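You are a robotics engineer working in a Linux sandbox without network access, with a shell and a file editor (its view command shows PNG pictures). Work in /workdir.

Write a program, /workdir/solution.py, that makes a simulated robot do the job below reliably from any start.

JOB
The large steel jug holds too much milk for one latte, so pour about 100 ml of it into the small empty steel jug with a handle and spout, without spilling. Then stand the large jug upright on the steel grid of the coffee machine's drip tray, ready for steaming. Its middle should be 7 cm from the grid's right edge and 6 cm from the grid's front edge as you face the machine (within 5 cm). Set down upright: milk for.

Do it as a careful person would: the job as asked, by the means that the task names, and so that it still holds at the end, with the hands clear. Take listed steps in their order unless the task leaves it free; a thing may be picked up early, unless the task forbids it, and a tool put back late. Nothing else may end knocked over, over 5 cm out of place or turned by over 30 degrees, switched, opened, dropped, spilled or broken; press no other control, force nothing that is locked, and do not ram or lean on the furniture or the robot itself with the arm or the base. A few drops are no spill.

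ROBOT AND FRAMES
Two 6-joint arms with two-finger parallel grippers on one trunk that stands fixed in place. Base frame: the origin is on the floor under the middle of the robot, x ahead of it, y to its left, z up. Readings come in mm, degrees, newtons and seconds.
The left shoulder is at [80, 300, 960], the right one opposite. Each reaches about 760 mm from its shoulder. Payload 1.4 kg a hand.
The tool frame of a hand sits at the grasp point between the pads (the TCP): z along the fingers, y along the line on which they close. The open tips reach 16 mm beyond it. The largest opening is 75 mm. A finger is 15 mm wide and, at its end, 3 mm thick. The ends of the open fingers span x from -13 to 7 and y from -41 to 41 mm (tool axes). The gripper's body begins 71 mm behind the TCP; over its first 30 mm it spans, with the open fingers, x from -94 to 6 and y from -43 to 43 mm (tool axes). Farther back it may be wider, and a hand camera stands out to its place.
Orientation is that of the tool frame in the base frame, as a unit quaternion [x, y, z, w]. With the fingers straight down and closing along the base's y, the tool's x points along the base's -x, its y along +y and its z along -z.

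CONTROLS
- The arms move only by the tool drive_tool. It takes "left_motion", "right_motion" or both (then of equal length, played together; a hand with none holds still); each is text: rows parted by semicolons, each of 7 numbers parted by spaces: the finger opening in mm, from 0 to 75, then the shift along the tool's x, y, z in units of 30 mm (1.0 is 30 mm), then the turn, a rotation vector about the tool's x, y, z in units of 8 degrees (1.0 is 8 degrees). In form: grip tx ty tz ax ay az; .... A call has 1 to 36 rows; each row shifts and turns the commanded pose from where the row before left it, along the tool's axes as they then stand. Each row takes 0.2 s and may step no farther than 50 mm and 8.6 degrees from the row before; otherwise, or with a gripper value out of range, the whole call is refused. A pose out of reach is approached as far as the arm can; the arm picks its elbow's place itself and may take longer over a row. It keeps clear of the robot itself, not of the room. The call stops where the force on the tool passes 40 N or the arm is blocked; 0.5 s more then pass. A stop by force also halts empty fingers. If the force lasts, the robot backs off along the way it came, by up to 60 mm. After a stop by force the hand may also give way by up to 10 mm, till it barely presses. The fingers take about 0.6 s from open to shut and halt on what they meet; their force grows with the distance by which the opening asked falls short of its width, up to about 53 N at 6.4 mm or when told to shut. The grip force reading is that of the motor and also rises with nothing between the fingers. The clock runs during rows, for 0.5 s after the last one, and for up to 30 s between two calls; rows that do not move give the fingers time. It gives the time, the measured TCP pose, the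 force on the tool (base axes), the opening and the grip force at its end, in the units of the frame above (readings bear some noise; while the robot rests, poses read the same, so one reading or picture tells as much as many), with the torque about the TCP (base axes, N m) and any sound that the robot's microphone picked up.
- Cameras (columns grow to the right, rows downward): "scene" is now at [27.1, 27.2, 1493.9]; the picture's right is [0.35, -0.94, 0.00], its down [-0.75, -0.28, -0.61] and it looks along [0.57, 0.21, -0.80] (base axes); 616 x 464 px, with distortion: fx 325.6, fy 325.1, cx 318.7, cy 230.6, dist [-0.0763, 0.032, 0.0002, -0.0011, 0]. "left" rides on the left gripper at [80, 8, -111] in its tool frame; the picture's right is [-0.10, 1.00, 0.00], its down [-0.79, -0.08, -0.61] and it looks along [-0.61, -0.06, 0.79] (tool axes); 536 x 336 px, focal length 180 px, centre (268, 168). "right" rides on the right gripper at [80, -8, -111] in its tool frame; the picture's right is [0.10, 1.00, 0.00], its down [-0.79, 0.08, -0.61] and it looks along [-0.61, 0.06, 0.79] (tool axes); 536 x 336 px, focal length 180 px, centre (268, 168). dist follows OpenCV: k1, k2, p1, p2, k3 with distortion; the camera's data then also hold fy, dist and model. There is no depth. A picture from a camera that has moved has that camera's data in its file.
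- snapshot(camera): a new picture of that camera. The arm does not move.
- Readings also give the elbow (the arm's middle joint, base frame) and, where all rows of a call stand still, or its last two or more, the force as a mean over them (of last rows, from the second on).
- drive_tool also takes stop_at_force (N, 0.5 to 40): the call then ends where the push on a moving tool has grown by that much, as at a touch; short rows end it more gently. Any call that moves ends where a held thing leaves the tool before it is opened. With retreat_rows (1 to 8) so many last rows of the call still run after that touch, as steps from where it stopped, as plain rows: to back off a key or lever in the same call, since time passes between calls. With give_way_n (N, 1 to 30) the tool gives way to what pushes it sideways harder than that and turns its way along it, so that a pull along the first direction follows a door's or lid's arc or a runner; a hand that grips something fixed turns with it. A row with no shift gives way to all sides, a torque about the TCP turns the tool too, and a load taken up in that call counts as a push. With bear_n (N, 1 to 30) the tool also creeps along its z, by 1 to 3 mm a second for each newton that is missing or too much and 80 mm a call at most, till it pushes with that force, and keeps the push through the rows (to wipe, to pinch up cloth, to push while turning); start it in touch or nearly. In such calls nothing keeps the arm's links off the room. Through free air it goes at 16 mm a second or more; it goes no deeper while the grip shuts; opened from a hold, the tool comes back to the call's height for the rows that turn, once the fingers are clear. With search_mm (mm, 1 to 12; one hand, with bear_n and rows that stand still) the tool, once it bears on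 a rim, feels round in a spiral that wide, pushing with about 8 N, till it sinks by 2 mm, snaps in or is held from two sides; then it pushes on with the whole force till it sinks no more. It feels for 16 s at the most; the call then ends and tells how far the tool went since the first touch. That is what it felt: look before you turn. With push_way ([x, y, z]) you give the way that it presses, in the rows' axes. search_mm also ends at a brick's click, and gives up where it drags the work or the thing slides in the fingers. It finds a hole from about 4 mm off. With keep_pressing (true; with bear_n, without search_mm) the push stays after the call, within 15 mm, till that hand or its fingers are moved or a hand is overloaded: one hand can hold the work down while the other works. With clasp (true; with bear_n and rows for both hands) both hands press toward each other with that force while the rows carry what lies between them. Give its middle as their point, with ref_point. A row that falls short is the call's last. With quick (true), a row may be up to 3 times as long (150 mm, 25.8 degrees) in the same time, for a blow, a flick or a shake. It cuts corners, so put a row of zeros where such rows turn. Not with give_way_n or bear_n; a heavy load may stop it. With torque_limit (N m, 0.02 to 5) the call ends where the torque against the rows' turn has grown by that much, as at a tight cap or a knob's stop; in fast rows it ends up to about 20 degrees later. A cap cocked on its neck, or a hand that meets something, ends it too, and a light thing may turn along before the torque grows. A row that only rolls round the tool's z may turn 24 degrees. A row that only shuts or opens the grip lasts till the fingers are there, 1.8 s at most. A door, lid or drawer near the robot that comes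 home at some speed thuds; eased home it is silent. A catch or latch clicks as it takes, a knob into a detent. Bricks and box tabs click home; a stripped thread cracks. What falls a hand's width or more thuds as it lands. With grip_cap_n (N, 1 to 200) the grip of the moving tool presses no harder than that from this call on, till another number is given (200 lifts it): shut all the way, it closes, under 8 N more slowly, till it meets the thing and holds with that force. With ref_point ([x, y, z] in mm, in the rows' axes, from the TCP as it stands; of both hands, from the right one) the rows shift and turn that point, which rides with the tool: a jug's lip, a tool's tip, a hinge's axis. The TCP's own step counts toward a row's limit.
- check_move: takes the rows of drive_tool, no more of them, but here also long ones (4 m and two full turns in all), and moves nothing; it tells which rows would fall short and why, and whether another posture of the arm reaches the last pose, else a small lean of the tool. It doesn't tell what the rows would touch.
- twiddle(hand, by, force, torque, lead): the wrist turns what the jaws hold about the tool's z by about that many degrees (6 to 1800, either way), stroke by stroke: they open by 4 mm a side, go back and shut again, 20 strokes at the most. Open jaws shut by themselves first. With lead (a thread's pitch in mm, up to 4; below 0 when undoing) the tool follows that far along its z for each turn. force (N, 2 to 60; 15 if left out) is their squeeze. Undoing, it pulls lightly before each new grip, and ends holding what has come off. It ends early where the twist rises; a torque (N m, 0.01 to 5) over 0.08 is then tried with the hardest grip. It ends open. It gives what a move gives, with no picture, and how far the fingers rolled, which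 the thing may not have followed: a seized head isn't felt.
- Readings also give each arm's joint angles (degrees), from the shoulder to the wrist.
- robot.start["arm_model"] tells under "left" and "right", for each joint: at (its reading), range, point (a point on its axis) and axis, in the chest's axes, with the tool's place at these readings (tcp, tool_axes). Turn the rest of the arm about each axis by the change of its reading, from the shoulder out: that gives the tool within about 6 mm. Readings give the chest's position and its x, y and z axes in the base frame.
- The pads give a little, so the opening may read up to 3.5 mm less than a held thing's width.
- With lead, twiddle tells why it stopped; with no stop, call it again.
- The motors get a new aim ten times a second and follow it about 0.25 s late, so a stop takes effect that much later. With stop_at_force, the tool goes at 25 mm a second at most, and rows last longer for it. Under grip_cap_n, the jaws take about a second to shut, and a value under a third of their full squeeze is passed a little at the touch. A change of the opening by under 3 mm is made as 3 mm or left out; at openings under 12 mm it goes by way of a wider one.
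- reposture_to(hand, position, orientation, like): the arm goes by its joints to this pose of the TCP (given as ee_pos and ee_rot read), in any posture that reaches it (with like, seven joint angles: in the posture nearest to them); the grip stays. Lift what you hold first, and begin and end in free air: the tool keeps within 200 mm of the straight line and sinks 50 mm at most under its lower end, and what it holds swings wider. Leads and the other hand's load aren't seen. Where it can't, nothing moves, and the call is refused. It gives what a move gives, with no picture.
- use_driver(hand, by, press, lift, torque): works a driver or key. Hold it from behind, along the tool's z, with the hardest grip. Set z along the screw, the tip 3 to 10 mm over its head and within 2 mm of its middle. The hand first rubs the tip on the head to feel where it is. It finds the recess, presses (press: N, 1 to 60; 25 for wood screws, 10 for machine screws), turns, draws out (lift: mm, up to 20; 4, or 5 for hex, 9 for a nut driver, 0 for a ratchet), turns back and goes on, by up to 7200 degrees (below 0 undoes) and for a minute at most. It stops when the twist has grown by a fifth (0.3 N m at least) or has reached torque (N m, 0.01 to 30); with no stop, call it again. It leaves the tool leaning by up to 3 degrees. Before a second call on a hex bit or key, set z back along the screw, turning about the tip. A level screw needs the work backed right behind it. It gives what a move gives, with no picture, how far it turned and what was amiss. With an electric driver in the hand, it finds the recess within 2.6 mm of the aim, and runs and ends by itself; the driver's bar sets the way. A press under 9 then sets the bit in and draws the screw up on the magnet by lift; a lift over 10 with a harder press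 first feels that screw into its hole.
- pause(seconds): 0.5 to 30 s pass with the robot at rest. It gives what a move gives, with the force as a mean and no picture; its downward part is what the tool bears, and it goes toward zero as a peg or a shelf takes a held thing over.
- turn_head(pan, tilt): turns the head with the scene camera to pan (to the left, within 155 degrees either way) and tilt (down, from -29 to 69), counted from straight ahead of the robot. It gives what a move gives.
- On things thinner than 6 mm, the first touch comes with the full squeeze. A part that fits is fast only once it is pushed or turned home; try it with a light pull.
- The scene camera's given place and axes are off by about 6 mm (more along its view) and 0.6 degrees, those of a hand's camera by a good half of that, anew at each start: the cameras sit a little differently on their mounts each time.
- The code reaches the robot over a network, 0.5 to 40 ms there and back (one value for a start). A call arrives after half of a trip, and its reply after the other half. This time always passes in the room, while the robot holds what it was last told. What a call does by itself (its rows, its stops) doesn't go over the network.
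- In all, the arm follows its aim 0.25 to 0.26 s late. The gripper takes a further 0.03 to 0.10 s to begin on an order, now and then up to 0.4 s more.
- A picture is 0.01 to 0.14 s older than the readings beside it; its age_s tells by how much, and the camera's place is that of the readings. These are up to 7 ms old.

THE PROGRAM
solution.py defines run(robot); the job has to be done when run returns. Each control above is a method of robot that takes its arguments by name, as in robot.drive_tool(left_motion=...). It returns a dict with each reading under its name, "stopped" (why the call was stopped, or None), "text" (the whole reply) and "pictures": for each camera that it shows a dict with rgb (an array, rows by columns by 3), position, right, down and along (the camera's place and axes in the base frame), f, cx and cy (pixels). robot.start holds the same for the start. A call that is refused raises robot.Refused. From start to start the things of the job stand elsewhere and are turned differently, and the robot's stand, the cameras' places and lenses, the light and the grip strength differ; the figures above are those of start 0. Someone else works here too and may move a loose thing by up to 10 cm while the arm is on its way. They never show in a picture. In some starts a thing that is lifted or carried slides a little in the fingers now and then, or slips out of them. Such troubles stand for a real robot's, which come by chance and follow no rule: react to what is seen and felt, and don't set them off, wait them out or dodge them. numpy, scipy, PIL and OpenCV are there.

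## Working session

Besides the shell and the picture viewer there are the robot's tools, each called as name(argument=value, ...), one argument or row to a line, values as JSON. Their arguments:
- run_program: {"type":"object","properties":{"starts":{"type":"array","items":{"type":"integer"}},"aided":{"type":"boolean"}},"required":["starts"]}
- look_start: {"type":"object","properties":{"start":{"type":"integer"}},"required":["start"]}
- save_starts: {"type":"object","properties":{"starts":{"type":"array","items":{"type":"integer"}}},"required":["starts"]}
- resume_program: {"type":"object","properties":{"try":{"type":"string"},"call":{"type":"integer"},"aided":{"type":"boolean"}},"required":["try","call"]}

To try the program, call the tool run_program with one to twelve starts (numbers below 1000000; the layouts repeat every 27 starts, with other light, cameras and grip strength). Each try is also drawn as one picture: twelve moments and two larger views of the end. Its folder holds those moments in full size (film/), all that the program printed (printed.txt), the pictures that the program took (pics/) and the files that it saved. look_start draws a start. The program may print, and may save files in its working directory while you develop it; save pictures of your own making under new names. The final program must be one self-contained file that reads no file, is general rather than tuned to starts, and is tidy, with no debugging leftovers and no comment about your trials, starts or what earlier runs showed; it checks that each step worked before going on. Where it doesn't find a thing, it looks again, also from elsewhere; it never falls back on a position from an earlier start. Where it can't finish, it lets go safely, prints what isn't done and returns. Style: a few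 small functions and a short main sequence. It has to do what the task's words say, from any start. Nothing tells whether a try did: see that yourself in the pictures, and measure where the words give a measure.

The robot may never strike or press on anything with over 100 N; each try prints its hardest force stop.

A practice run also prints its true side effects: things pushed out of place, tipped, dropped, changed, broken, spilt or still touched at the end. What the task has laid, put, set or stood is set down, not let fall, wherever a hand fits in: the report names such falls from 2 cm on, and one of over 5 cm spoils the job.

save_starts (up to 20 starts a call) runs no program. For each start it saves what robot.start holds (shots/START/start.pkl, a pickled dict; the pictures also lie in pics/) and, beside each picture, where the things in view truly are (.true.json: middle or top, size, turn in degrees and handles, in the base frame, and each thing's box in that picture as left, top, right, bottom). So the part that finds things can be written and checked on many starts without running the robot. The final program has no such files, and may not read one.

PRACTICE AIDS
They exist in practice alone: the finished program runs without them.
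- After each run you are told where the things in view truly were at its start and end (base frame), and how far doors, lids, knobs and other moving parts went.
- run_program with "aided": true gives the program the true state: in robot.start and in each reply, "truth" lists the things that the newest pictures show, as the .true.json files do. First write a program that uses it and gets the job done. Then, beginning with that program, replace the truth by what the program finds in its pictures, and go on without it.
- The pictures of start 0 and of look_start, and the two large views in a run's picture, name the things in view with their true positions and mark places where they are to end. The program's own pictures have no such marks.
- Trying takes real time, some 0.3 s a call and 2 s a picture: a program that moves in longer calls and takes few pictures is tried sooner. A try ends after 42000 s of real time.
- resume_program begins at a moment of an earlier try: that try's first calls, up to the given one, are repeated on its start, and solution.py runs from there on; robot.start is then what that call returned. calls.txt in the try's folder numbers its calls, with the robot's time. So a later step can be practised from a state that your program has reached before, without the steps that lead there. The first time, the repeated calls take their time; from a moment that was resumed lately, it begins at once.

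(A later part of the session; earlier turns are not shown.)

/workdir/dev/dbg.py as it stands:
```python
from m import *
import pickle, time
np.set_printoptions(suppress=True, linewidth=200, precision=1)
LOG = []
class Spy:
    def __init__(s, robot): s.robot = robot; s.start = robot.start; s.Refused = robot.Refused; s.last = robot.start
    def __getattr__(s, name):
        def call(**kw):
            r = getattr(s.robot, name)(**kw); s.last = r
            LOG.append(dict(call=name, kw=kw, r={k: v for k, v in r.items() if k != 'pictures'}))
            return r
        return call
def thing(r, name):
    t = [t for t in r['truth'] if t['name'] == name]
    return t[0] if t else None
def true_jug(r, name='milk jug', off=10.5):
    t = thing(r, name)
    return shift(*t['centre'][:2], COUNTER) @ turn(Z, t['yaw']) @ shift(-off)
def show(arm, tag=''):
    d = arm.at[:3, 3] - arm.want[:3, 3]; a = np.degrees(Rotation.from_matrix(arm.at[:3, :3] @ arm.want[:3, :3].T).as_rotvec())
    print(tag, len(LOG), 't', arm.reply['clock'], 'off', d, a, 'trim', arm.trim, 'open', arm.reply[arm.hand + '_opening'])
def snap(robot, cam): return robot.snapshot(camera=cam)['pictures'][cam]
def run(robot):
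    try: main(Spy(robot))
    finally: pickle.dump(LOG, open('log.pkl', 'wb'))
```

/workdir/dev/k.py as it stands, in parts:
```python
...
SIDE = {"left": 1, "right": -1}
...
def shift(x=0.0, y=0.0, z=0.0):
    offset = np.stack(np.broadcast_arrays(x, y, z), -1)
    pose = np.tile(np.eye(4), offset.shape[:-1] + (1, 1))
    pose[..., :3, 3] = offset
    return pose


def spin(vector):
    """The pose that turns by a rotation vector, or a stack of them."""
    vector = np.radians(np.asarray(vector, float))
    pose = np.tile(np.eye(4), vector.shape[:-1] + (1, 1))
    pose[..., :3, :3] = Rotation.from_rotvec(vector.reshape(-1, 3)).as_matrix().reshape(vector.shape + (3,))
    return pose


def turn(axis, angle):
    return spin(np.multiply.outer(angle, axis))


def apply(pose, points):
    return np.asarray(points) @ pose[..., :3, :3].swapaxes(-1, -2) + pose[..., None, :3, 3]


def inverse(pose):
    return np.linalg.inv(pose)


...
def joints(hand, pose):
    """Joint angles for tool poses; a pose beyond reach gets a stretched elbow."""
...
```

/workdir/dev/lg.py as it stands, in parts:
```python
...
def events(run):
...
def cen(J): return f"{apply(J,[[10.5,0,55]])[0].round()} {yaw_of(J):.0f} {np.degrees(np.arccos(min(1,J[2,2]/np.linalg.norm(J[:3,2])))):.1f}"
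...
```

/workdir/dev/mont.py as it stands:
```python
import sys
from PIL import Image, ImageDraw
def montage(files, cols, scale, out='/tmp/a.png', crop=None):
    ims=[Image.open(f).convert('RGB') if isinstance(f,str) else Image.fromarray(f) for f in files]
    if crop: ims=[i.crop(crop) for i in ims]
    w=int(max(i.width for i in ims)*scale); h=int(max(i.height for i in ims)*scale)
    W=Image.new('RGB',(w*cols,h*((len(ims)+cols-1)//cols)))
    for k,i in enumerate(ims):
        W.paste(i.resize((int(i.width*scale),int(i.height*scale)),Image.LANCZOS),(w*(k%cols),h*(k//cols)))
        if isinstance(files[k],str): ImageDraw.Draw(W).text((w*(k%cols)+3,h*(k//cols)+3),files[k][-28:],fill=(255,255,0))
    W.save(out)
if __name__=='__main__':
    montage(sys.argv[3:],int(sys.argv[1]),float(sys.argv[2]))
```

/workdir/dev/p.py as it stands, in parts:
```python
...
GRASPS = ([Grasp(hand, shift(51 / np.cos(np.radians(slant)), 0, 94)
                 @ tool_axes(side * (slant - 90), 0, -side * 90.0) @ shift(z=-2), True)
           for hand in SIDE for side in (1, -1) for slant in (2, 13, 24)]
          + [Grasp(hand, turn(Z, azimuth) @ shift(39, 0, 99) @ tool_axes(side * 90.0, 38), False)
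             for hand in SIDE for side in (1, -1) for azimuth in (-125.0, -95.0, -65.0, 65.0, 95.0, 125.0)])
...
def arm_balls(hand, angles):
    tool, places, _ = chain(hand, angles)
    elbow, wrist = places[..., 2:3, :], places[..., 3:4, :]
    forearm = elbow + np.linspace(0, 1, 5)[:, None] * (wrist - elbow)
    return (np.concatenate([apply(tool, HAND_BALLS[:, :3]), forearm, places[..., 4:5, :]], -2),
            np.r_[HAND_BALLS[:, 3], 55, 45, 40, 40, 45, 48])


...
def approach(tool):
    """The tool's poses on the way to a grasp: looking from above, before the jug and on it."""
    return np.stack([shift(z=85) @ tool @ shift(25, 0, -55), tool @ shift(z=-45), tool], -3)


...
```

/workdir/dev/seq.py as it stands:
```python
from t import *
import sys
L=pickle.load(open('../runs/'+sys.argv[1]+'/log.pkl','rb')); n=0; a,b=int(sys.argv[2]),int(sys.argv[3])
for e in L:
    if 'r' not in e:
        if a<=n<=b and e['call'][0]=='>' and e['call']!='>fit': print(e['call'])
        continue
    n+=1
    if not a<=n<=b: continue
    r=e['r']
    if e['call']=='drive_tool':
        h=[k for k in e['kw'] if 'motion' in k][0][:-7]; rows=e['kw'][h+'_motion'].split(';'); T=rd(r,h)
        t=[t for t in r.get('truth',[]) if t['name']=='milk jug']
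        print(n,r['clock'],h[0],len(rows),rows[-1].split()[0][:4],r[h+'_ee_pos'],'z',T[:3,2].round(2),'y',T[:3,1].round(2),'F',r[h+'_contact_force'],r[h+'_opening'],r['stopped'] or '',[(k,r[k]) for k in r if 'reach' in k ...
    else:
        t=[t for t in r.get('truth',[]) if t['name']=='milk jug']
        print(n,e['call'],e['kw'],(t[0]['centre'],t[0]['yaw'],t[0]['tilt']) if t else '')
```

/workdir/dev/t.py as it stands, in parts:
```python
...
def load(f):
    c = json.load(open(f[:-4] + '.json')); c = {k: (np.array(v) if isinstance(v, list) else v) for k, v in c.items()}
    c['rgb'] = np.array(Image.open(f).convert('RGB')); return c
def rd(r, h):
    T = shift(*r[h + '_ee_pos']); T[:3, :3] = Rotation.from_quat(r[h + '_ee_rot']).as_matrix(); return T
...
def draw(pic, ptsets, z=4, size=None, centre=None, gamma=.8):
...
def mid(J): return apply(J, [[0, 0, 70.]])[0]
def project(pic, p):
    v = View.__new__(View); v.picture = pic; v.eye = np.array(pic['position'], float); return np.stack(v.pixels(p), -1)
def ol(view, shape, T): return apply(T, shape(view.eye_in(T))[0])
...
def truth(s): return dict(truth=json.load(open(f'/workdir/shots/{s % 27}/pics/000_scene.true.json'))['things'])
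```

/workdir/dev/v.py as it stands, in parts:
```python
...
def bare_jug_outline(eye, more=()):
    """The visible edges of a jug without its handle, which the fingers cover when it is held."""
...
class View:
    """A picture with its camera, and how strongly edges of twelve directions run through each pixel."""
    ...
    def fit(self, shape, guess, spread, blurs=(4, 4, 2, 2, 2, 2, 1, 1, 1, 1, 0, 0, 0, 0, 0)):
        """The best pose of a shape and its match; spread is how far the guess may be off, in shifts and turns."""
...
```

View /tmp/a.png

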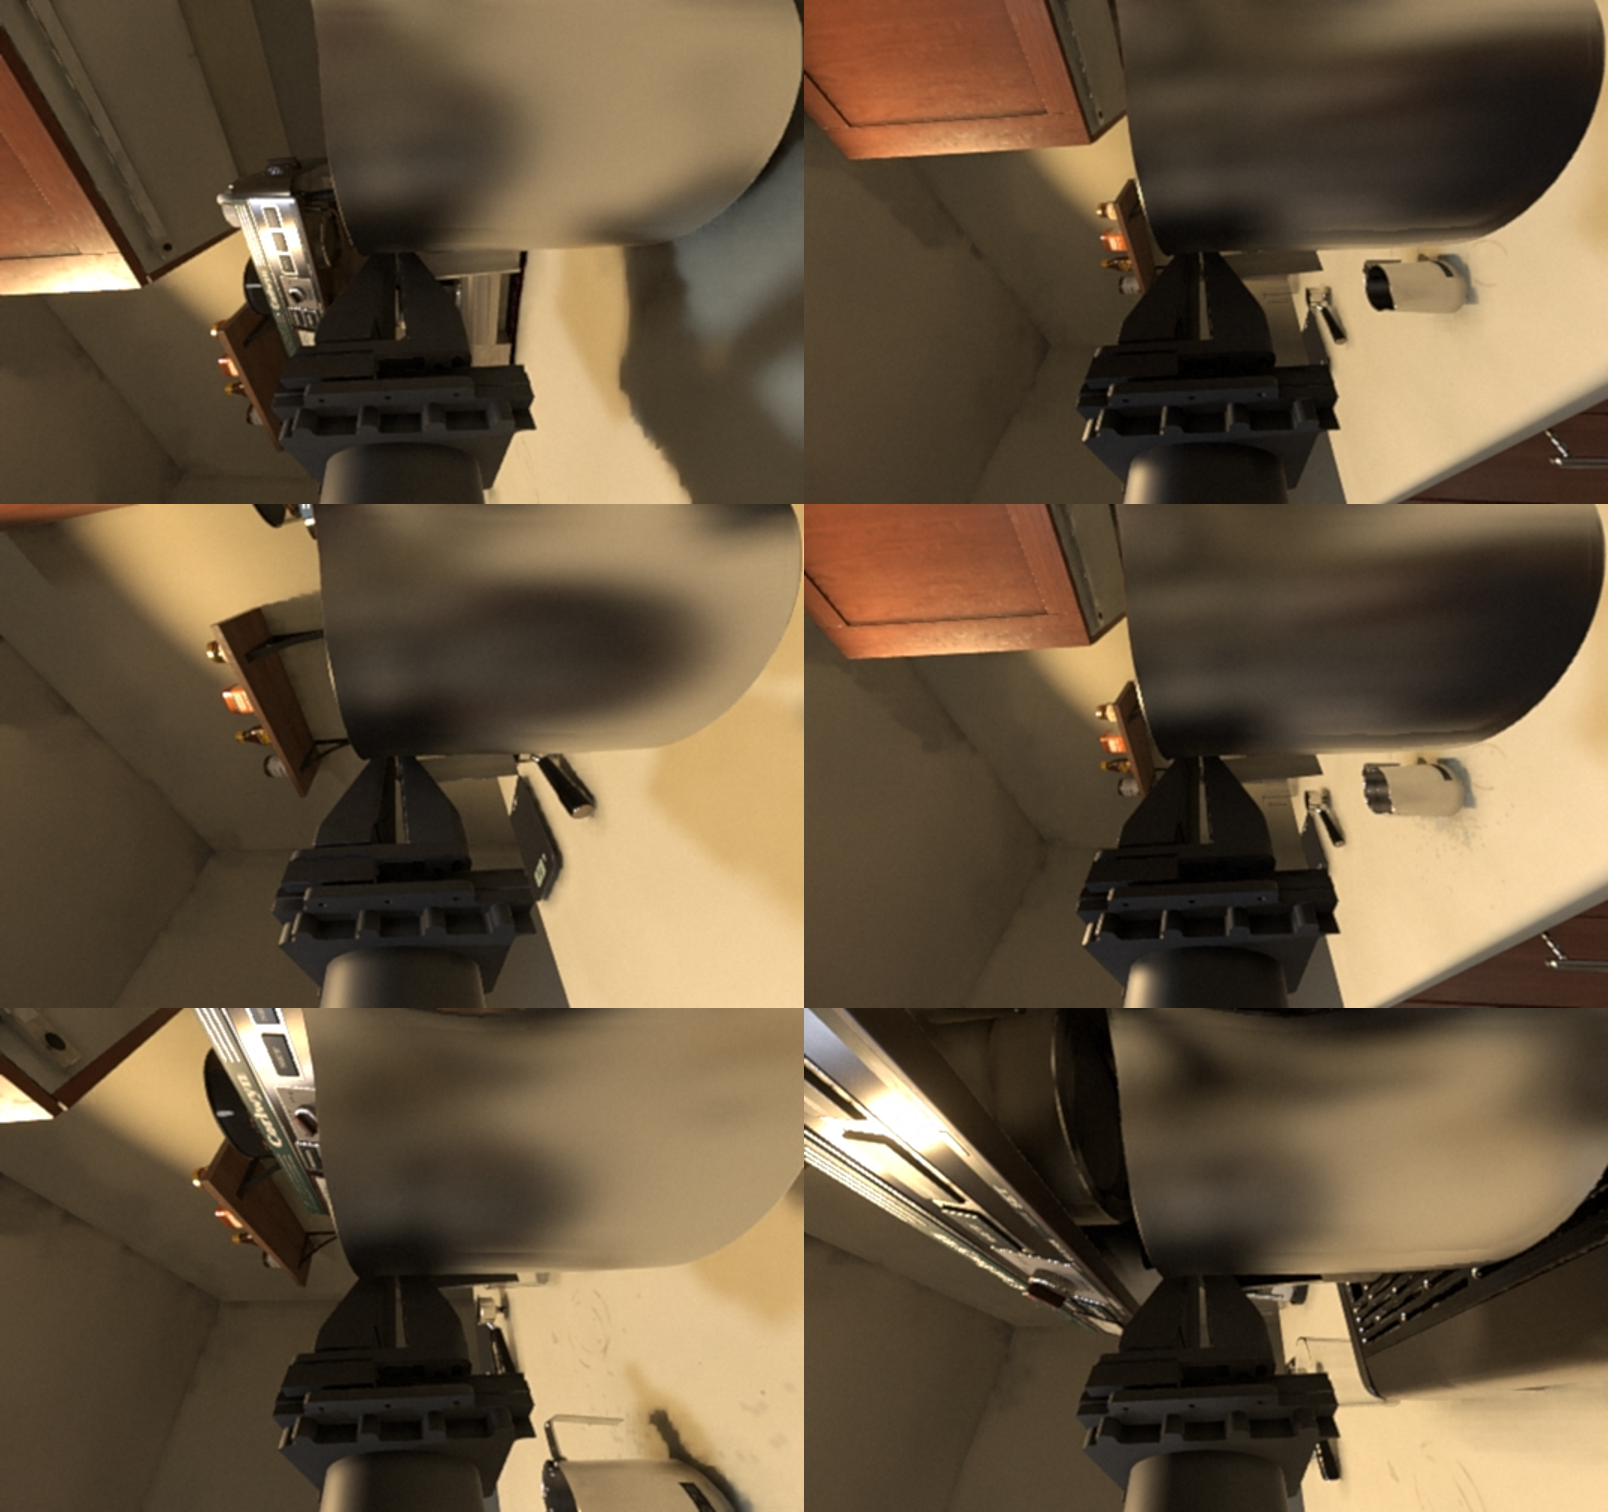

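```bash
cd /workdir/dev; cat > ov.py <<'E'
from lg import *
# overlay fits: ov.py RUN picnumbers
run=sys.argv[1]; want=sys.argv[2:]; ims=[]
for e,f,m,tr in events('../runs/'+run):
    if e['call']=='<fit' and os.path.basename(f)[:3] in want and e['shape']!='machine_outline':
        pic=load(f); v=View(pic); sh=globals()[e['shape']]
        if 'scene' in f: ims+= [draw(pic,[ol(v,sh,e['pose'])[:1]],400,130,project(pic,mid(e['pose'])[None])[0]),draw(pic,[ol(v,sh,e['pose'])],400,130,project(pic,mid(e['pose'])[None])[0])]
        else: ims+=[np.array(Image.fromarray(draw(pic,[ol(v,sh,e['pose'])],1.5,536,(268,268)))[:504] if 0 else draw(pic,[ol(v,sh,e['pose'])],1.5,536,(268,268))[:504])]
montage(ims,4 if 'scene' in f and ims[0].shape[1]<500 else 2,1)
E
python ov.py 008_start3 077 079 089 092; cp /tmp/a.png /tmp/b.png; python ov.py 008_start3 010 017 040 045
```

```text
(no output)
```

View /tmp/b.png

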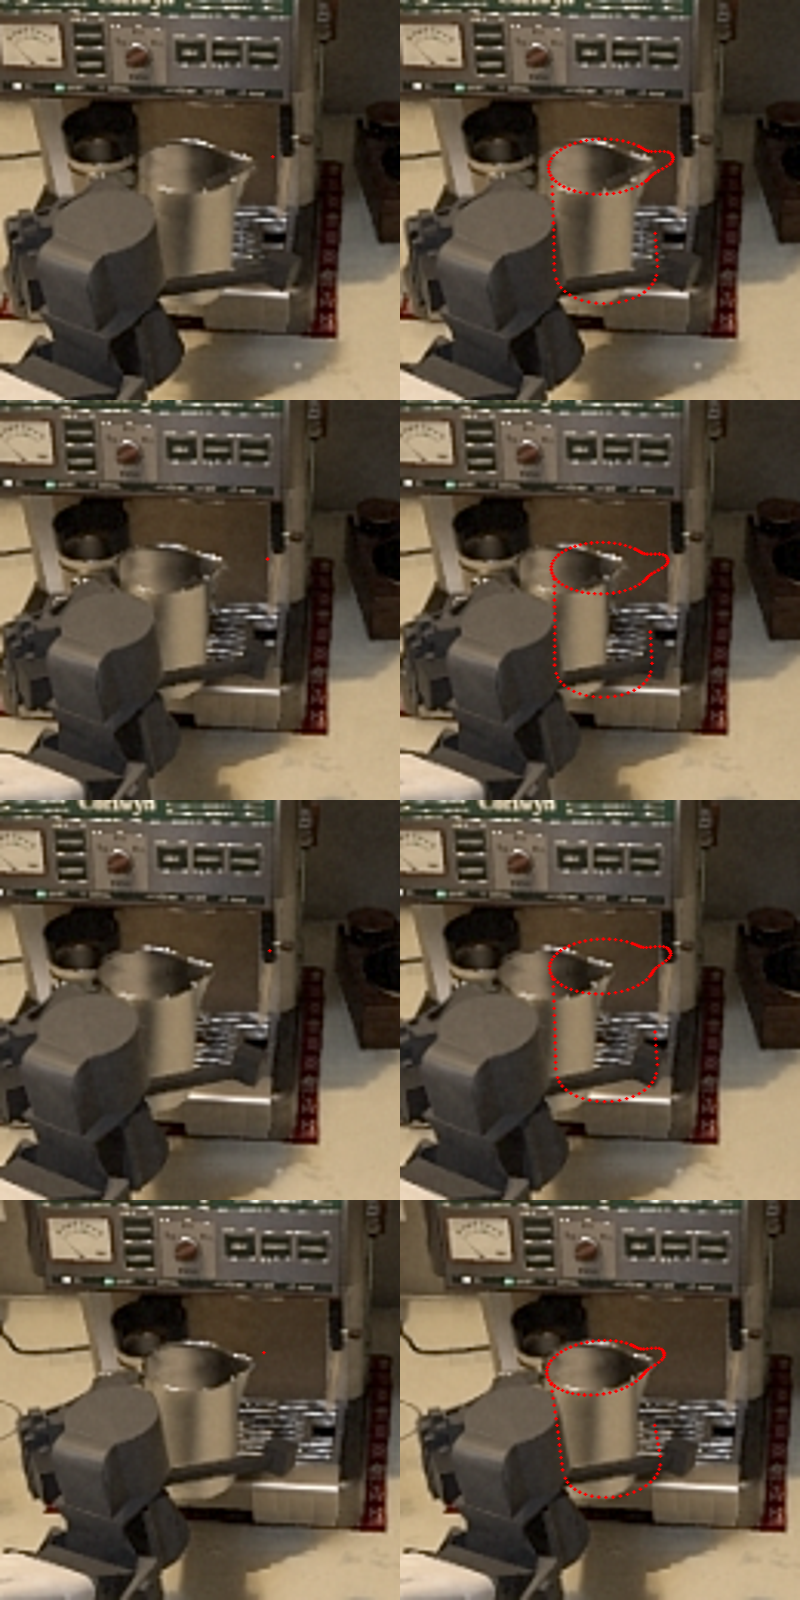

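View /tmp/a.png

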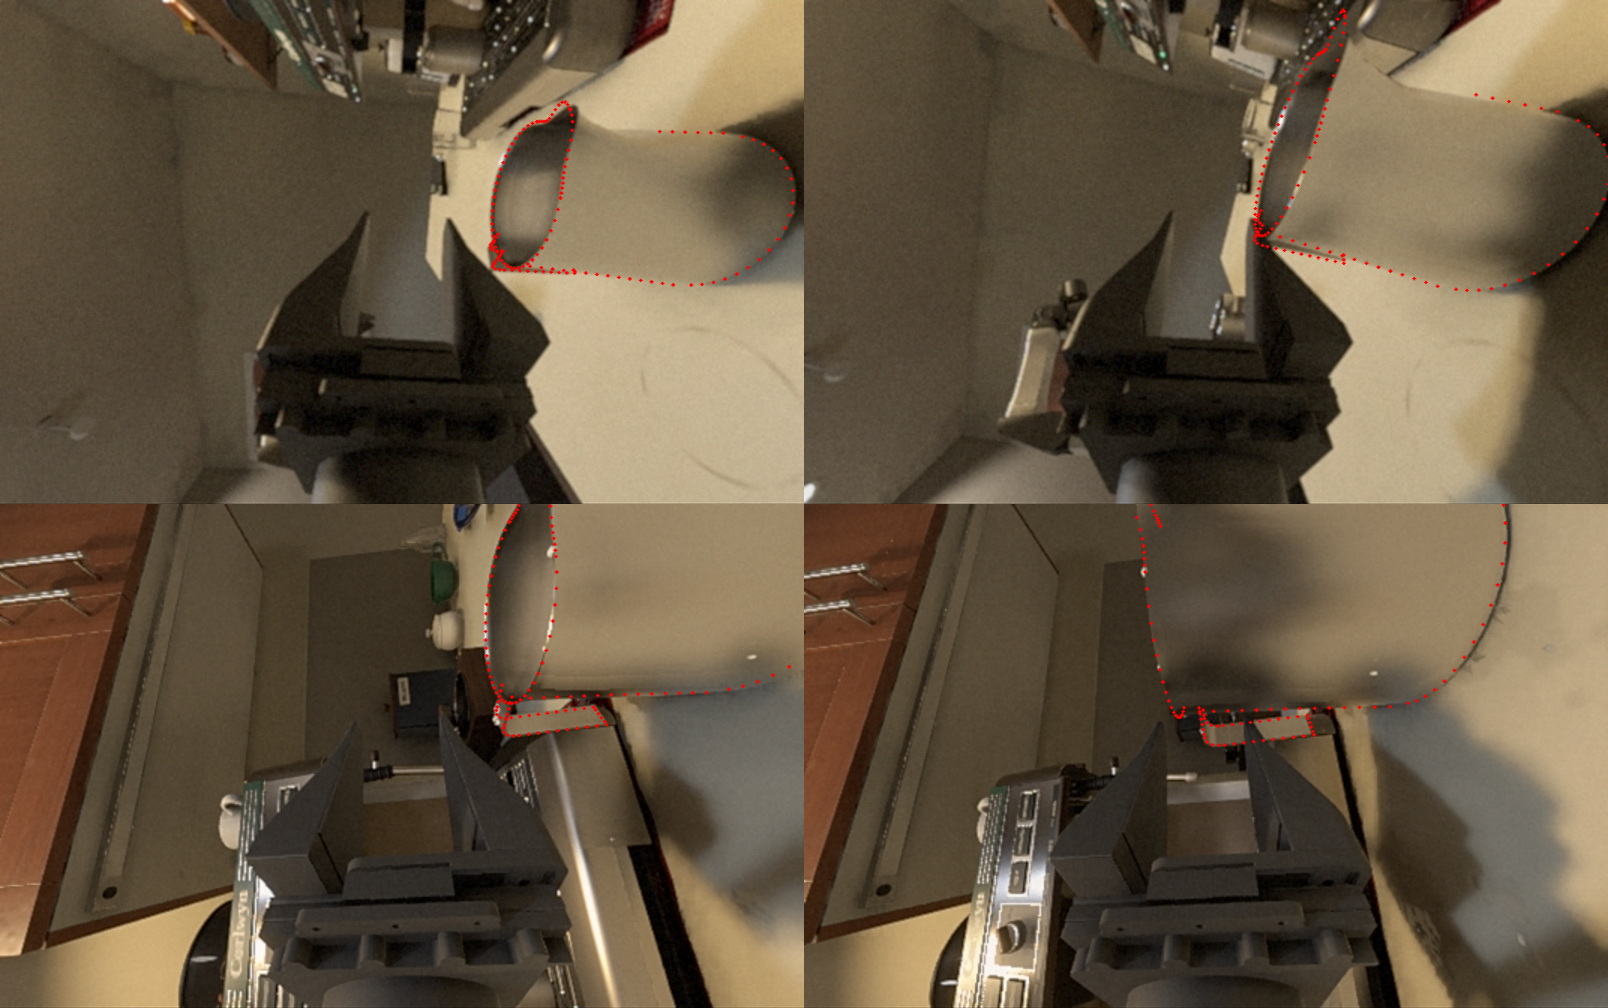

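```bash
cd /workdir/dev; python seq.py 008_start3 1 30; python - <<'E'
from t import *
from p import *
J=shift(585,-44,900)@turn(Z,131)
print(approach(J@GRASPS[8].tool)[:, :3, 3]); print(joints('right',approach(J@GRASPS[8].tool)))
E
```

```text
1 4.1 l 18 42.0 [225.2, 534.5, 1126.8] z [ 0.3  0.5 -0.8] y [-0.8  0.6  0. ] F [1.8, 1.5, 0.8] 42.1   ([576.0, -39.0, 955.0], 131.0, 0)
2 7.3 r 13 42.0 [225.3, -533.9, 1126.9] z [ 0.3 -0.5 -0.8] y [0.8 0.6 0. ] F [1.6, -0.2, -0.5] 42.1   ([576.0, -39.0, 955.0], 131.0, 0)
3 turn_head {'pan': 5, 'tilt': 45} ([576.0, -39.0, 955.0], 131.0, 0)
4 pause {'seconds': 0.5} ([576.0, -39.0, 955.0], 131.0, 0)
5 snapshot {'camera': 'scene'} ([576.0, -39.0, 955.0], 131.0, 0)
>find_jugs
>plan_grasp
>pick_up
6 19.9 r 36 42.0 [557.8, -69.8, 1085.5] z [0.5 0.9 0. ] y [-0.  0. -1.] F [0.1, -0.3, 1.9] 42.1   ([576.0, -39.0, 955.0], 131.0, 0)
7 20.8 r 2 42.0 [557.0, -66.1, 1079.5] z [0.5 0.9 0. ] y [ 0.  0. -1.] F [3.0, -0.3, 1.6] 42.1   ([576.0, -39.0, 955.0], 131.0, 0)
8 snapshot {'camera': 'right'} ([576.0, -39.0, 955.0], 131.0, 0)
9 23.1 r 8 42.0 [535.4, -48.9, 1040.3] z [0.5 0.9 0.1] y [ 0.1  0.  -1. ] F [0.7, -3.0, 5.6] 41.7   ([576.0, -37.0, 955.0], 128.0, 0)
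10 24.1 r 2 42.0 [534.7, -48.1, 1038.9] z [0.5 0.9 0.1] y [ 0.1  0.  -1. ] F [-0.4, -3.7, 8.5] 41.3   ([576.0, -37.0, 955.0], 128.0, 0)
11 25.0 r 2 42.0 [533.5, -47.2, 1038.4] z [0.5 0.9 0.1] y [ 0.2  0.  -1. ] F [0.1, -4.7, 8.4] 41.3   ([575.0, -36.0, 955.0], 128.0, 0)
12 25.9 r 2 42.0 [532.8, -46.7, 1037.5] z [0.5 0.9 0.1] y [ 0.2  0.  -1. ] F [0.9, -4.4, 9.1] 41.3   ([575.0, -36.0, 955.0], 127.0, 0)
13 26.8 r 2 42.0 [528.3, -41.7, 1037.1] z [0.4 0.9 0.1] y [ 0.1  0.  -1. ] F [1.8, -3.2, 9.0] 41.0   ([574.0, -34.0, 956.0], 124.0, 2)
14 snapshot {'camera': 'right'} ([574.0, -34.0, 956.0], 124.0, 2)
15 29.3 r 9 42.0 [521.0, 18.4, 947.4] z [ 0.4  0.9 -0.1] y [-0.2 -0.1 -1. ] F [-2.1, -2.0, 1.2] 42.1   ([574.0, -25.0, 955.0], 112.0, 0)
16 30.4 r 3 42.0 [538.2, 11.9, 970.5] z [ 0.5  0.9 -0.1] y [-0.1 -0.  -1. ] F [-0.9, 0.3, -2.8] 42.1   ([574.0, -25.0, 955.0], 112.0, 0)
17 31.3 r 2 42.0 [543.7, 6.0, 983.8] z [ 0.5  0.9 -0.1] y [-0.1 -0.  -1. ] F [-0.5, 2.0, -4.1] 41.7   ([575.0, -26.0, 957.0], 112.0, 2)
18 32.3 r 2 42.0 [545.9, 3.0, 987.9] z [ 0.5  0.9 -0. ] y [-0.1 -0.  -1. ] F [-1.3, 1.0, -4.6] 41.7   ([576.0, -28.0, 958.0], 111.0, 4)
19 33.2 r 2 42.0 [547.1, 1.9, 990.2] z [ 0.5  0.9 -0. ] y [-0. -0. -1.] F [1.2, 1.0, -4.9] 41.7   ([577.0, -29.0, 959.0], 111.0, 6)
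20 34.9 r 5 0.00 [548.1, 3.4, 1003.1] z [ 0.5  0.9 -0. ] y [-0. -0. -1.] F [1.3, 1.1, -5.6] 0.0   ([577.0, -27.0, 955.0], 111.0, 0)
21 36.6 r 5 42.0 [549.4, 2.1, 999.3] z [ 0.5  0.9 -0. ] y [-0. -0. -1.] F [0.2, 2.2, -3.9] 41.7   ([583.0, -19.0, 963.0], 116.0, 11)
22 37.9 r 4 42.0 [521.9, -42.9, 1004.9] z [ 0.5  0.9 -0. ] y [-0. -0. -1.] F [5.4, 3.1, -4.2] 41.7   ([567.0, -39.0, 967.0], 148.0, 17)
23 39.2 r 4 42.0 [506.5, -70.6, 1082.3] z [0.5 0.8 0.1] y [ 0.1  0.  -1. ] F [4.9, 2.0, -1.1] 42.1   ([565.0, -34.0, 956.0], 55.0, 3)
24 47.0 r 36 42.0 [245.5, -539.0, 1121.4] z [ 0.4 -0.5 -0.8] y [ 0.8  0.7 -0. ] F [-2.0, 0.6, -5.6] 42.1   ([619.0, 22.0, 955.0], 22.0, 0)
25 48.1 r 3 42.0 [228.1, -535.4, 1126.7] z [ 0.3 -0.5 -0.8] y [ 0.8  0.6 -0. ] F [1.4, -0.4, -1.3] 42.1   ([619.0, 22.0, 955.0], 22.0, 0)
26 turn_head {'pan': 5, 'tilt': 45} ([619.0, 22.0, 955.0], 22.0, 0)
27 pause {'seconds': 0.5} ([619.0, 22.0, 955.0], 22.0, 0)
28 snapshot {'camera': 'scene'} ([619.0, 22.0, 955.0], 22.0, 0)
>find_jugs
>plan_grasp
>pick_up
29 59.8 l 33 42.0 [615.0, 74.2, 1086.0] z [ 0.6 -0.8  0. ] y [ 0. -0. -1.] F [-1.9, -0.5, 2.0] 42.1   ([619.0, 22.0, 955.0], 22.0, 0)
30 60.7 l 2 42.0 [615.3, 72.6, 1075.4] z [ 0.6 -0.8 -0. ] y [-0.  0. -1.] F [-4.1, 1.4, 0.4] 42.1   ([619.0, 22.0, 955.0], 22.0, 0)
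[[ 546.9  -64.1 1079. ]
 [ 528.5  -44.5  994. ]
 [ 547.5   -3.7  994. ]]
[[ 15.4  18.1 117.3 -45.3  40.4 -90. ]
 [ 19.   28.9 126.3 -65.2  44.  -90. ]
 [ 23.5  33.7 117.4 -61.1  48.5 -90. ]]
```

```bash
cd /workdir/dev; cat > fr.py <<'E'
from t import *
import sys
def track(run):
    L=pickle.load(open('../runs/'+run+'/log.pkl','rb')); 
    st=pickle.load(open('/workdir/shots/%d/start.pkl'%(int(run.split('start')[1])%27),'rb'))
    aim={h:rd(st,h) for h in SIDE}; prev={h:joints(h,aim[h]) for h in SIDE}; out=[]
    for e in L:
        if e['call']!='drive_tool': continue
        h=[k for k in e['kw'] if 'motion' in k][0][:-7]; rows=np.array([[float(x) for x in r.split()] for r in e['kw'][h+'_motion'].split(';')]); r=e['r']
        if r['stopped'] or any('reach' in k for k in r): break
        qs=[]
        for row in rows: aim[h]=aim[h]@shift(*row[1:4]*30)@spin(row[4:]*8); qs.append(joints(h,aim[h]))
        q=joints(h,rd(r,h)); out.append((h,rows[-1,0],np.array(qs),q,q-prev[h],r)); prev[h]=q
    return out
if __name__=='__main__':
  for run in sys.argv[1:]:
    print(run)
    for h,g,qs,q,dq,r in track(run):
        if g>0: print(h[0],len(qs),'moved',dq,'lag',qs[-1]-q)
E
python fr.py 008_start22 008_start3 007_start22 | cut -c1-140
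```

```text
008_start22
l 18 moved [-55.3 -15.7  -4.3 -14.6  -0.4   0.1] lag [-0.1 -0.1 -0.6 -0.6 -0.   0. ]
r 13 moved [-18.8 -11.9  -7.  -13.1  -0.8  35.4] lag [ 0.1 -0.1 -0.9 -0.1  0.2  0.8]
l 36 moved [  81.7   24.2   38.4 -119.4    6.2   89.8] lag [ 0.1  0.7  0.5 -0.8  0.3  0.1]
l 1 moved [0. 0. 0. 0. 0. 0.] lag [ 0.1  0.7  0.5 -0.8  0.3  0.1]
l 2 moved [ 0.   1.1  0.4 -1.4 -0.1  0. ] lag [ 0.2  0.2  0.5 -0.   0.6  0.2]
l 9 moved [ -5.8  13.8   2.9 -12.9  -6.3  -0. ] lag [-0.5  1.1 -0.3 -0.8 -0.8 -0.3]
l 2 moved [-0.7  0.6 -0.  -0.6 -1.1 -0.6] lag [-0.3  1.  -0.8 -0.3 -0.5 -0.1]
l 2 moved [-0.1 -0.  -0.7  0.2 -0.2  0. ] lag [-0.2  1.  -0.7 -0.1 -0.2 -0. ]
l 9 moved [  0.2   7.2 -11.6   3.6   0.6   0.2] lag [ 0.1  0.9 -0.7  0.4  0.5  0.3]
l 5 moved [-0.3  1.9 -1.3  2.6 -0.5  0.3] lag [-0.7  7.1  0.5 11.9 -0.6 -3.2]
l 4 moved [ 3.2 -6.3 12.8 -3.7  5.2  4.8] lag [ 1.3  6.   1.3 12.6 -0.7 -4.9]
l 4 moved [ 3.6 -0.3 -6.6 18.6  4.1  1.2] lag [ 0.6  6.1 -4.3 10.3 -1.9 -2.2]
l 5 moved [  4.6 -16.8  29.6  16.    2.2   9.5] lag [-0.2  0.7 -1.3 -0.2 -0.6  3.6]
l 36 moved [ -85.3  -60.4   20.4   45.1  -84.7 -109.9] lag [ 0.2 -0.8  0.4  0.6  0.2  0. ]
l 3 moved [-2.7 -2.   1.   1.3 -2.3 -3.4] lag [ 0.4 -0.4  0.   1.   0.  -0. ]
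008_start3
l 18 moved [-55.1 -15.2  -4.4 -14.4  -0.4   0.3] lag [-0.1 -0.3 -0.2 -0.2 -0.   0.1]
r 13 moved [-18.8 -11.7  -7.8 -14.2   0.   35.6] lag [-0.1 -0.4 -0.1 -0.4  0.3  0.3]
r 36 moved [  69.9   28.6   32.5 -117.1  -47.1  -89.4] lag [ 0.4  0.9  0.4 -1.2  0.  -0.4]
r 2 moved [ 0.5  0.9  0.6 -1.7  0.2 -0.4] lag [ 0.2  0.6  0.2 -0.4 -0.2 -0.3]
r 8 moved [  3.7   6.7   9.  -21.7   4.5  -2.5] lag [ 0.9  1.9  1.2  4.5 -1.2  0.3]
r 2 moved [ 0.1  0.   0.1  0.3 -0.1 -0.5] lag [ 1.2  2.8  1.8  8.2 -2.   1.4]
r 2 moved [ 0.1  0.5  0.2 -1.5  0.   0. ] lag [ 1.5  3.3  2.2  9.6 -2.9  2.2]
r 2 moved [ 0.   0.4  0.1 -0.9 -0.2  0.4] lag [ 1.8  3.3  2.6 10.5 -3.6  2.7]
r 2 moved [ 0.6  0.   0.4 -0.7 -0.3  0.5] lag [ 1.5  3.3  2.5 11.2 -3.6  2.7]
r 9 moved [ 8.   7.1 -4.8 13.7  6.6  3.7] lag [ 0.2  0.7 -0.4  0.4  0.4  0.6]
r 3 moved [-0.6 -0.5 -2.1 -1.   2.8 -0.7] lag [-0.4 -0.7 -0.6 -0.7  0.3 -0.2]
r 2 moved [-0.7 -0.9 -0.4 -0.3  0.2 -1. ] lag [-0.4 -1.3 -0.9 -1.6  0.5 -0.2]
r 2 moved [-0.3 -0.4 -0.1  0.   0.2  0.4] lag [-0.2 -1.7 -1.1 -2.6  0.6 -0.7]
r 2 moved [ 0.1 -0.2  0.  -0.2  0.8 -0.2] lag [-0.2 -1.9 -1.3 -3.5 -0.1 -0.9]
r 5 moved [ 0.  -0.1 -0.   1.   0.7  0.3] lag [-0.1 -1.7 -0.7 -3.  -0.1 -1.1]
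r 4 moved [-4.4 -7.2 11.6 -5.  -4.4 -0.4] lag [-0.4 -1.6 -0.2 -2.9 -0.4 -0.8]
r 4 moved [ -3.3 -13.6   1.8   6.5  -3.1   0.2] lag [-0.2 -0.8  0.3  1.1 -0.4 -1. ]
r 36 moved [-71.3 -20.3 -46.7 125.9  38.7  87.5] lag [-0.4 -0.6 -0.4  0.3  0.2  0.1]
r 3 moved [-2.  -0.9 -1.3  3.3  1.1  2.2] lag [-0.4 -0.3 -0.5  0.5  0.2  0.4]
l 33 moved [  62.4   48.9    1.3 -106.6  -46.4   89.9] lag [ 0.2  1.  -0.4  0.  -0.5  0.1]
l 2 moved [ 0.1  1.1 -0.   0.  -0.6 -0. ] lag [ 0.2  0.7 -0.7  0.  -0.3  0.2]
l 2 moved [ 0.  -0.1 -0.2  0.2  0.   0. ] lag [ 0.3  0.7 -0.8 -0.2 -0.2  0.3]
l 2 moved [ 0.1  0.  -0.1 -0.9  0.1  0.3] lag [ 0.2  0.6 -0.9  0.4 -0.2  0.1]
l 7 moved [ -0.    7.9   3.8 -14.8  -0.2   0.6] lag [-0.   0.9  0.1 -0.5 -0.1  0.4]
l 2 moved [-0.1  0.   0.5 -0.   0.   0.2] lag [-0.1  1.   0.3 -0.7  0.   0.3]
l 2 moved [-0.1  0.4  0.2 -0.6  0.   0.1] lag [-0.1  0.7  0.4 -0.3  0.1  0.2]
l 8 moved [ 2.5  4.6 -9.7  6.4  1.7 -0.5] lag [ 0.2  1.2 -1.   0.4 -0.2 -0.2]
l 2 moved [ 0.2  0.4 -1.1  0.6 -0.1 -0.4] lag [ 0.2  1.  -0.9  0.6 -0.3 -0.2]
007_start22
l 14 moved [-55.1 -15.4  -4.4 -15.1  -0.2   0.5] lag [-0.3 -0.5 -0.4 -0.1 -0.2 -0.3]
r 10 moved [-18.9 -11.8  -7.3 -13.   -1.2  35.5] lag [ 0.2 -0.2 -0.6 -0.3  0.6  0.7]
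l 23 moved [  87.1   12.9   33.  -102.5   19.9   89.3] lag [ 0.5  0.8 -0.4  0.1  0.9  0.3]
l 7 moved [  0.2   8.3  10.6 -18.8   0.4   0.1] lag [ 0.3  0.3  0.2 -0.   0.5  0.2]
l 2 moved [ 0.1  0.4  0.1 -0.4  0.1  0.4] lag [0.4 0.1 0.3 0.4 0.7 0. ]
l 8 moved [ -7.7  19.5   0.2 -18.4 -10.1  -0.1] lag [-0.5  0.6 -1.2  0.1 -0.6  0.1]
l 2 moved [-0.7  0.3 -1.3 -0.3 -0.7  0. ] lag [-0.4  0.6 -1.   0.5 -0.7 -0. ]
l 8 moved [ -1.    6.3 -12.6   5.7  -0.4   0.2] lag [-0.1  0.7 -0.8  0.7  0.2 -0.2]
l 2 moved [ 0.1  0.1 -0.   0.   0.2 -0.3] lag [-0.1  0.8 -0.7  1.2  0.6 -0.2]
l 2 moved [ 0.1  0.2 -0.1  0.5  0.3  0.1] lag [-0.1  0.7 -0.4  1.2  0.7 -0.2]
l 5 moved [-0.   0.1 -0.   0.1 -0.3  0.1] lag [ 0.   0.2  1.  -1.   0.1 -0.1]
l 10 moved [  4.1 -12.4  25.5 -11.7   4.2   0.1] lag [ 0.3 -1.3  1.2 -1.   0.4 -0.1]
l 8 moved [  3.3 -22.3  16.3   4.3   3.1  -0. ] lag [ 0.4 -0.9  0.2  1.1  0.7 -0.1]
l 23 moved [-76.7 -31.7 -16.6 104.  -41.1 -90.3] lag [ 0.2 -1.2  0.3  0.5 -0.1  0.2]
```

```bash
cd /workdir/dev; cat > an7.py <<'E'
from lg import *
from p import *
def unblocked(eye, targets, centres, radii):
    ray = (targets - eye)[..., None, :]
    along = (((centres - eye) * ray).sum(-1) / np.square(ray).sum(-1)).clip(0, 1)
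    return (np.linalg.norm(eye + along[..., None] * ray - centres, axis=-1) > radii).all(-1)
ims=[]
for run in ['008_start22','008_start3']:
  on=0
  for e,f,m,tr in events('../runs/'+run):
    if e['call']=='>stand_on_grid': on=1
    if e['call']=='<fit' and e['shape']=='machine_outline': M=e['pose']
    if on and e['call']=='<fit' and e['shape'][0]=='b':
        pic=load(f); v=View(pic); T=rd(m,'left'); t=[t for t in tr if t['name']=='milk jug'][0]
        by=[t for t in truth(int(run.split('start')[1]))['truth'] if 'machine' in t['name']]
        off=M[:3,3]-[731,47,961]
        c,r=arm_balls('left',joints('left',T))
        G=e['guess']
        # balls relative to nominal grasp
        tool=GRASPS[0 if '22' in run else 1].tool
        c=apply(tool@inverse(T),c)
        def shape(eye):
            p,tg=bare_jug_outline(eye); k=unblocked(eye,p,c,r+3); return p[k],tg[k]
        for sp in ([10,10,4,3,3,5],[14,14,4,3,3,6]):
            J,s=v.fit(shape,G,sp)
            print(os.path.basename(f)[:3],'guess',cen(G),'fit',cen(J),'%.2f'%s,'true+off',(t['centre']+off).round(),t['yaw'],t['tilt'])
        ims.append(draw(pic,[ol(v,shape,J)],400,110,project(pic,mid(J)[None])[0]))
montage(ims,4,1)
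E
python an7.py
```

```text
094 guess [ 632.  135. 1094.] 121 0.5 fit [ 639.  123. 1094.] 117 4.2 0.28 true+off [ 633.  116. 1093.] 114.0 5
094 guess [ 632.  135. 1094.] 121 0.5 fit [ 642.  120. 1094.] 116 4.0 0.29 true+off [ 633.  116. 1093.] 114.0 5
102 guess [ 632.  135. 1095.] 121 0.7 fit [ 645.  125. 1098.] 115 3.4 0.32 true+off [ 637.  123. 1093.] 122.0 5
102 guess [ 632.  135. 1095.] 121 0.7 fit [ 650.  126. 1095.] 114 3.8 0.32 true+off [ 637.  123. 1093.] 122.0 5
104 guess [ 662.  131. 1066.] 121 0.1 fit [ 664.  123. 1064.] 120 3.4 0.37 true+off [ 651.  122. 1064.] 125.0 5
104 guess [ 662.  131. 1066.] 121 0.1 fit [ 664.  123. 1065.] 125 2.4 0.36 true+off [ 651.  122. 1064.] 125.0 5
077 guess [ 640.  139. 1091.] 107 0.4 fit [ 633.  139. 1089.] 108 4.3 0.38 true+off [ 638.  141. 1085.] 110.0 7
077 guess [ 640.  139. 1091.] 107 0.4 fit [ 632.  139. 1089.] 108 4.5 0.39 true+off [ 638.  141. 1085.] 110.0 7
079 guess [ 668.  140. 1065.] 107 0.8 fit [ 662.  158. 1064.] 107 2.3 0.36 true+off [ 671.  160. 1058.] 115.0 7
079 guess [ 668.  140. 1065.] 107 0.8 fit [ 662.  158. 1065.] 107 3.1 0.36 true+off [ 671.  160. 1058.] 115.0 7
089 guess [ 639.  139. 1089.] 108 0.6 fit [ 635.  155. 1087.] 105 3.5 0.37 true+off [ 639.  155. 1083.] 112.0 7
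089 guess [ 639.  139. 1089.] 108 0.6 fit [ 634.  154. 1088.] 104 3.3 0.37 true+off [ 639.  155. 1083.] 112.0 7
092 guess [ 672.  137. 1070.] 108 0.3 fit [ 654.  180. 1067.] 105 3.9 0.40 true+off [ 663.  182. 1062.] 109.0 7
092 guess [ 672.  137. 1070.] 108 0.3 fit [ 654.  180. 1067.] 107 4.6 0.40 true+off [ 663.  182. 1062.] 109.0 7
```

View /tmp/a.png

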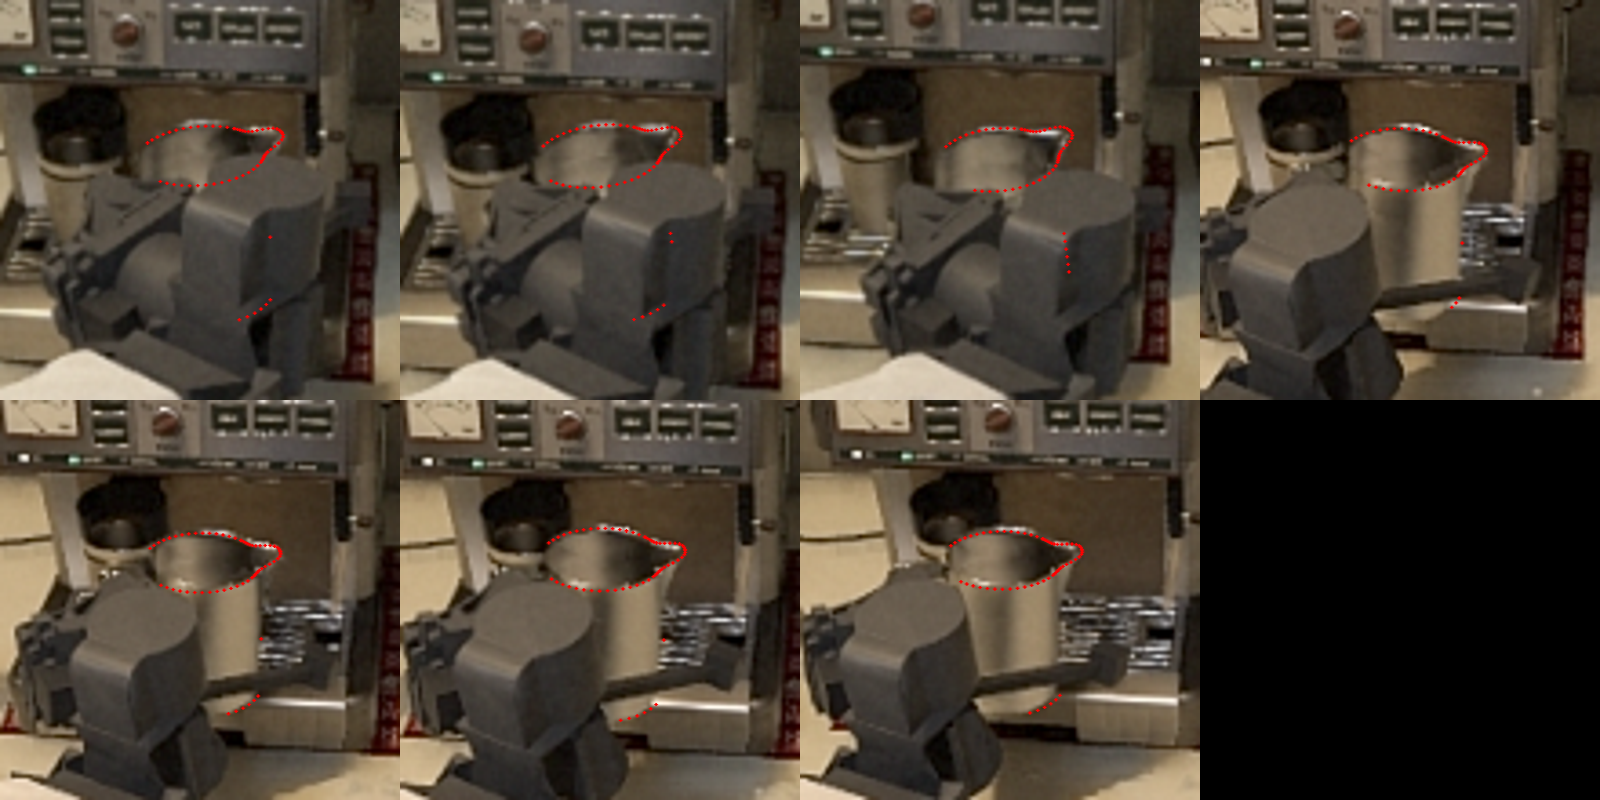

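```bash
cd /workdir/dev; python seq.py 008_start3 76 90; python - <<'E'
from fr import *
o=track('008_start3')
for h,g,qs,q,dq,r in o[-6:]: print(g,len(qs),qs[-1],q)
L=pickle.load(open('../runs/008_start3/log.pkl','rb'))
for e in L:
    if e['call']=='drive_tool' and any('reach' in k for k in e['r']): print(e['kw'],e['r']['text'][:1500])
E
```

```text
76 snapshot {'camera': 'scene'} ([654.0, 184.0, 1062.0], 109.0, 7)
77 148.4 l 5 0.00 [628.1, 193.6, 1122.0] z [0.8 0.6 0.1] y [ 0.   0.1 -1. ] F [-5.3, 2.1, -4.5] 2.7   ([666.0, 157.0, 1055.0], 110.0, 8)
78 152.7 l 19 0.00 [747.3, 193.7, 1091.2] z [0.8 0.6 0.1] y [ 0.   0.1 -1. ] F [-8.3, 2.2, -3.1] 2.7   ([786.0, 154.0, 1023.0], 110.0, 8)
>set_down
79 153.6 l 2 0.00 [748.4, 193.3, 1091.2] z [0.8 0.6 0.1] y [ 0.   0.1 -1. ] F [-8.8, 2.6, -3.4] 2.7   ([787.0, 154.0, 1023.0], 110.0, 8)
80 154.5 l 2 0.00 [748.6, 192.7, 1091.1] z [0.8 0.6 0.1] y [ 0.   0.1 -1. ] F [-8.0, 1.3, -3.2] 2.7   ([787.0, 154.0, 1023.0], 110.0, 8)
81 155.4 l 2 0.00 [748.7, 192.6, 1091.1] z [0.8 0.6 0.1] y [ 0.   0.1 -1. ] F [-7.3, 2.9, -3.2] 2.7   ([787.0, 154.0, 1023.0], 110.0, 8)
82 156.3 l 2 0.00 [749.0, 192.6, 1090.6] z [0.8 0.6 0.1] y [ 0.   0.1 -1. ] F [-7.9, 3.1, -2.2] 2.7   ([788.0, 154.0, 1023.0], 110.0, 8)
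83 157.8 l 5 0.00 [749.7, 192.9, 1089.6] z [0.8 0.6 0.1] y [ 0.1  0.1 -1. ] F [-1.9, -0.1, -0.3] 2.7   ([789.0, 154.0, 1022.0], 110.0, 7)
84 160.8 l 12 0.00 [749.4, 193.6, 1085.8] z [0.8 0.6 0.1] y [ 0.1  0.1 -1. ] F [-0.5, 0.9, 2.7] 2.7   ([789.0, 154.0, 1022.0], 111.0, 7)
85 162.5 l 5 42.0 [748.9, 192.6, 1087.1] z [0.8 0.6 0.1] y [ 0.1  0.1 -1. ] F [-0.1, 0.4, 0.2] 41.7  [('left hand out of reach, approached as far as the arm can', "row 1 (row 1: the arm can't take that pose from this posture; short by 0.0 mm and 4.0 degrees)")] ([787.0, 157.0, 1016.0], 113.0, 0)
86 164.0 l 5 42.0 [695.9, 193.8, 1053.4] z [0.8 0.6 0.1] y [ 0.   0.1 -1. ] F [7.2, -1.9, -1.2] 41.7   ([786.0, 159.0, 1016.0], 114.0, 0)
87 165.5 l 5 42.0 [636.6, 193.3, 1089.0] z [0.8 0.6 0.1] y [ 0.   0.1 -1. ] F [4.8, -1.5, -1.1] 41.7   ([786.0, 159.0, 1016.0], 114.0, 0)
88 173.1 l 35 42.0 [229.9, 537.6, 1096.8] z [ 0.3  0.5 -0.8] y [-0.8  0.6 -0. ] F [0.9, -0.1, -1.6] 41.7   ([786.0, 159.0, 1016.0], 114.0, 0)
89 turn_head {'pan': 5, 'tilt': 45} ([786.0, 159.0, 1016.0], 114.0, 0)
90 pause {'seconds': 0.5} ([786.0, 159.0, 1016.0], 114.0, 0)
0.0 2 [ 17.2  52.4  59.3 -35.  141.4  84.3] [ 17.3  52.9  61.8 -31.7 141.6  82.1]
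0.0 2 [ 17.2  52.6  59.  -34.2 141.7  84.1] [ 17.4  52.9  61.3 -30.6 141.9  82.4]
0.0 2 [ 17.3  52.8  59.2 -34.3 141.8  83.7] [ 17.4  53.   61.2 -30.5 141.9  82.4]
0.0 2 [ 17.3  53.   59.4 -34.5 141.9  83.4] [ 17.4  53.2  61.3 -31.3 141.8  82. ]
0.0 5 [ 17.3  53.5  60.5 -36.1 141.9  83.4] [ 17.4  53.7  61.1 -32.3 141.9  82.1]
0.0 12 [ 17.3  55.5  62.2 -31.9 142.   81.6] [ 17.4  53.9  61.9 -33.6 141.9  82. ]
{'left_motion': '42.00000 0.00000 0.00000 0.00000 0.00000 0.00000 0.00000;42.00000 -0.00000 0.00000 0.00000 0.00000 0.00000 0.00000;42.00000 -0.00000 0.00000 0.00000 0.00000 0.00000 0.00000;42.00000 -0.00000 0.00000 0.00000 0.00000 0.00000 0.00000;42.00000 -0.00000 0.00000 0.00000 0.00000 0.00000 0.00000'} clock: 162.5
left_ee_pos: [748.9, 192.6, 1087.1]
left_ee_rot: [-0.596, 0.321, -0.331, 0.657]
left_contact_force: [-0.1, 0.4, 0.2]
left_mean force: [-0.12, 0.18, 0.03]
left_ft_torque: [0.04, -0.01, 0.01]
left_opening: 41.7
left_finger_force: 0.1
left_joint angles: [17.5, 53.8, 0.0, 61.8, -33.5, 142.2, 82.1]
left_elbow: [282.2, 229.9, 1116.1]
left hand out of reach, approached as far as the arm can: row 1 (row 1: the arm can't take that pose from this posture; short by 0.0 mm and 4.0 degrees)
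right_ee_pos: [228.1, -535.4, 1126.8]
right_ee_rot: [0.434, 0.85, -0.136, 0.265]
right_contact_force: [0.3, 0.0, -0.8]
right_mean force: [0.83, -0.08, -1.04]
right_ft_torque: [-0.03, -0.03, 0.1]
right_opening: 42.1
right_finger_force: 0.2
right_joint angles: [-54.6, -10.4, 0.0, 83.2, 72.4, 89.7, -0.4]
right_elbow: [44.0, -276.9, 1220.0]
left joints allow a turn about the tool's z of: [90.0, -30.0]
chest position: [0.2, 0.1, 960.0]
chest axes: [[1.0, 0.0, 0.0], [0.0, 1.0, 0.0], [0.0, 0.0, 1.0]]
head pan, tilt: [4.9, 44.9]
```

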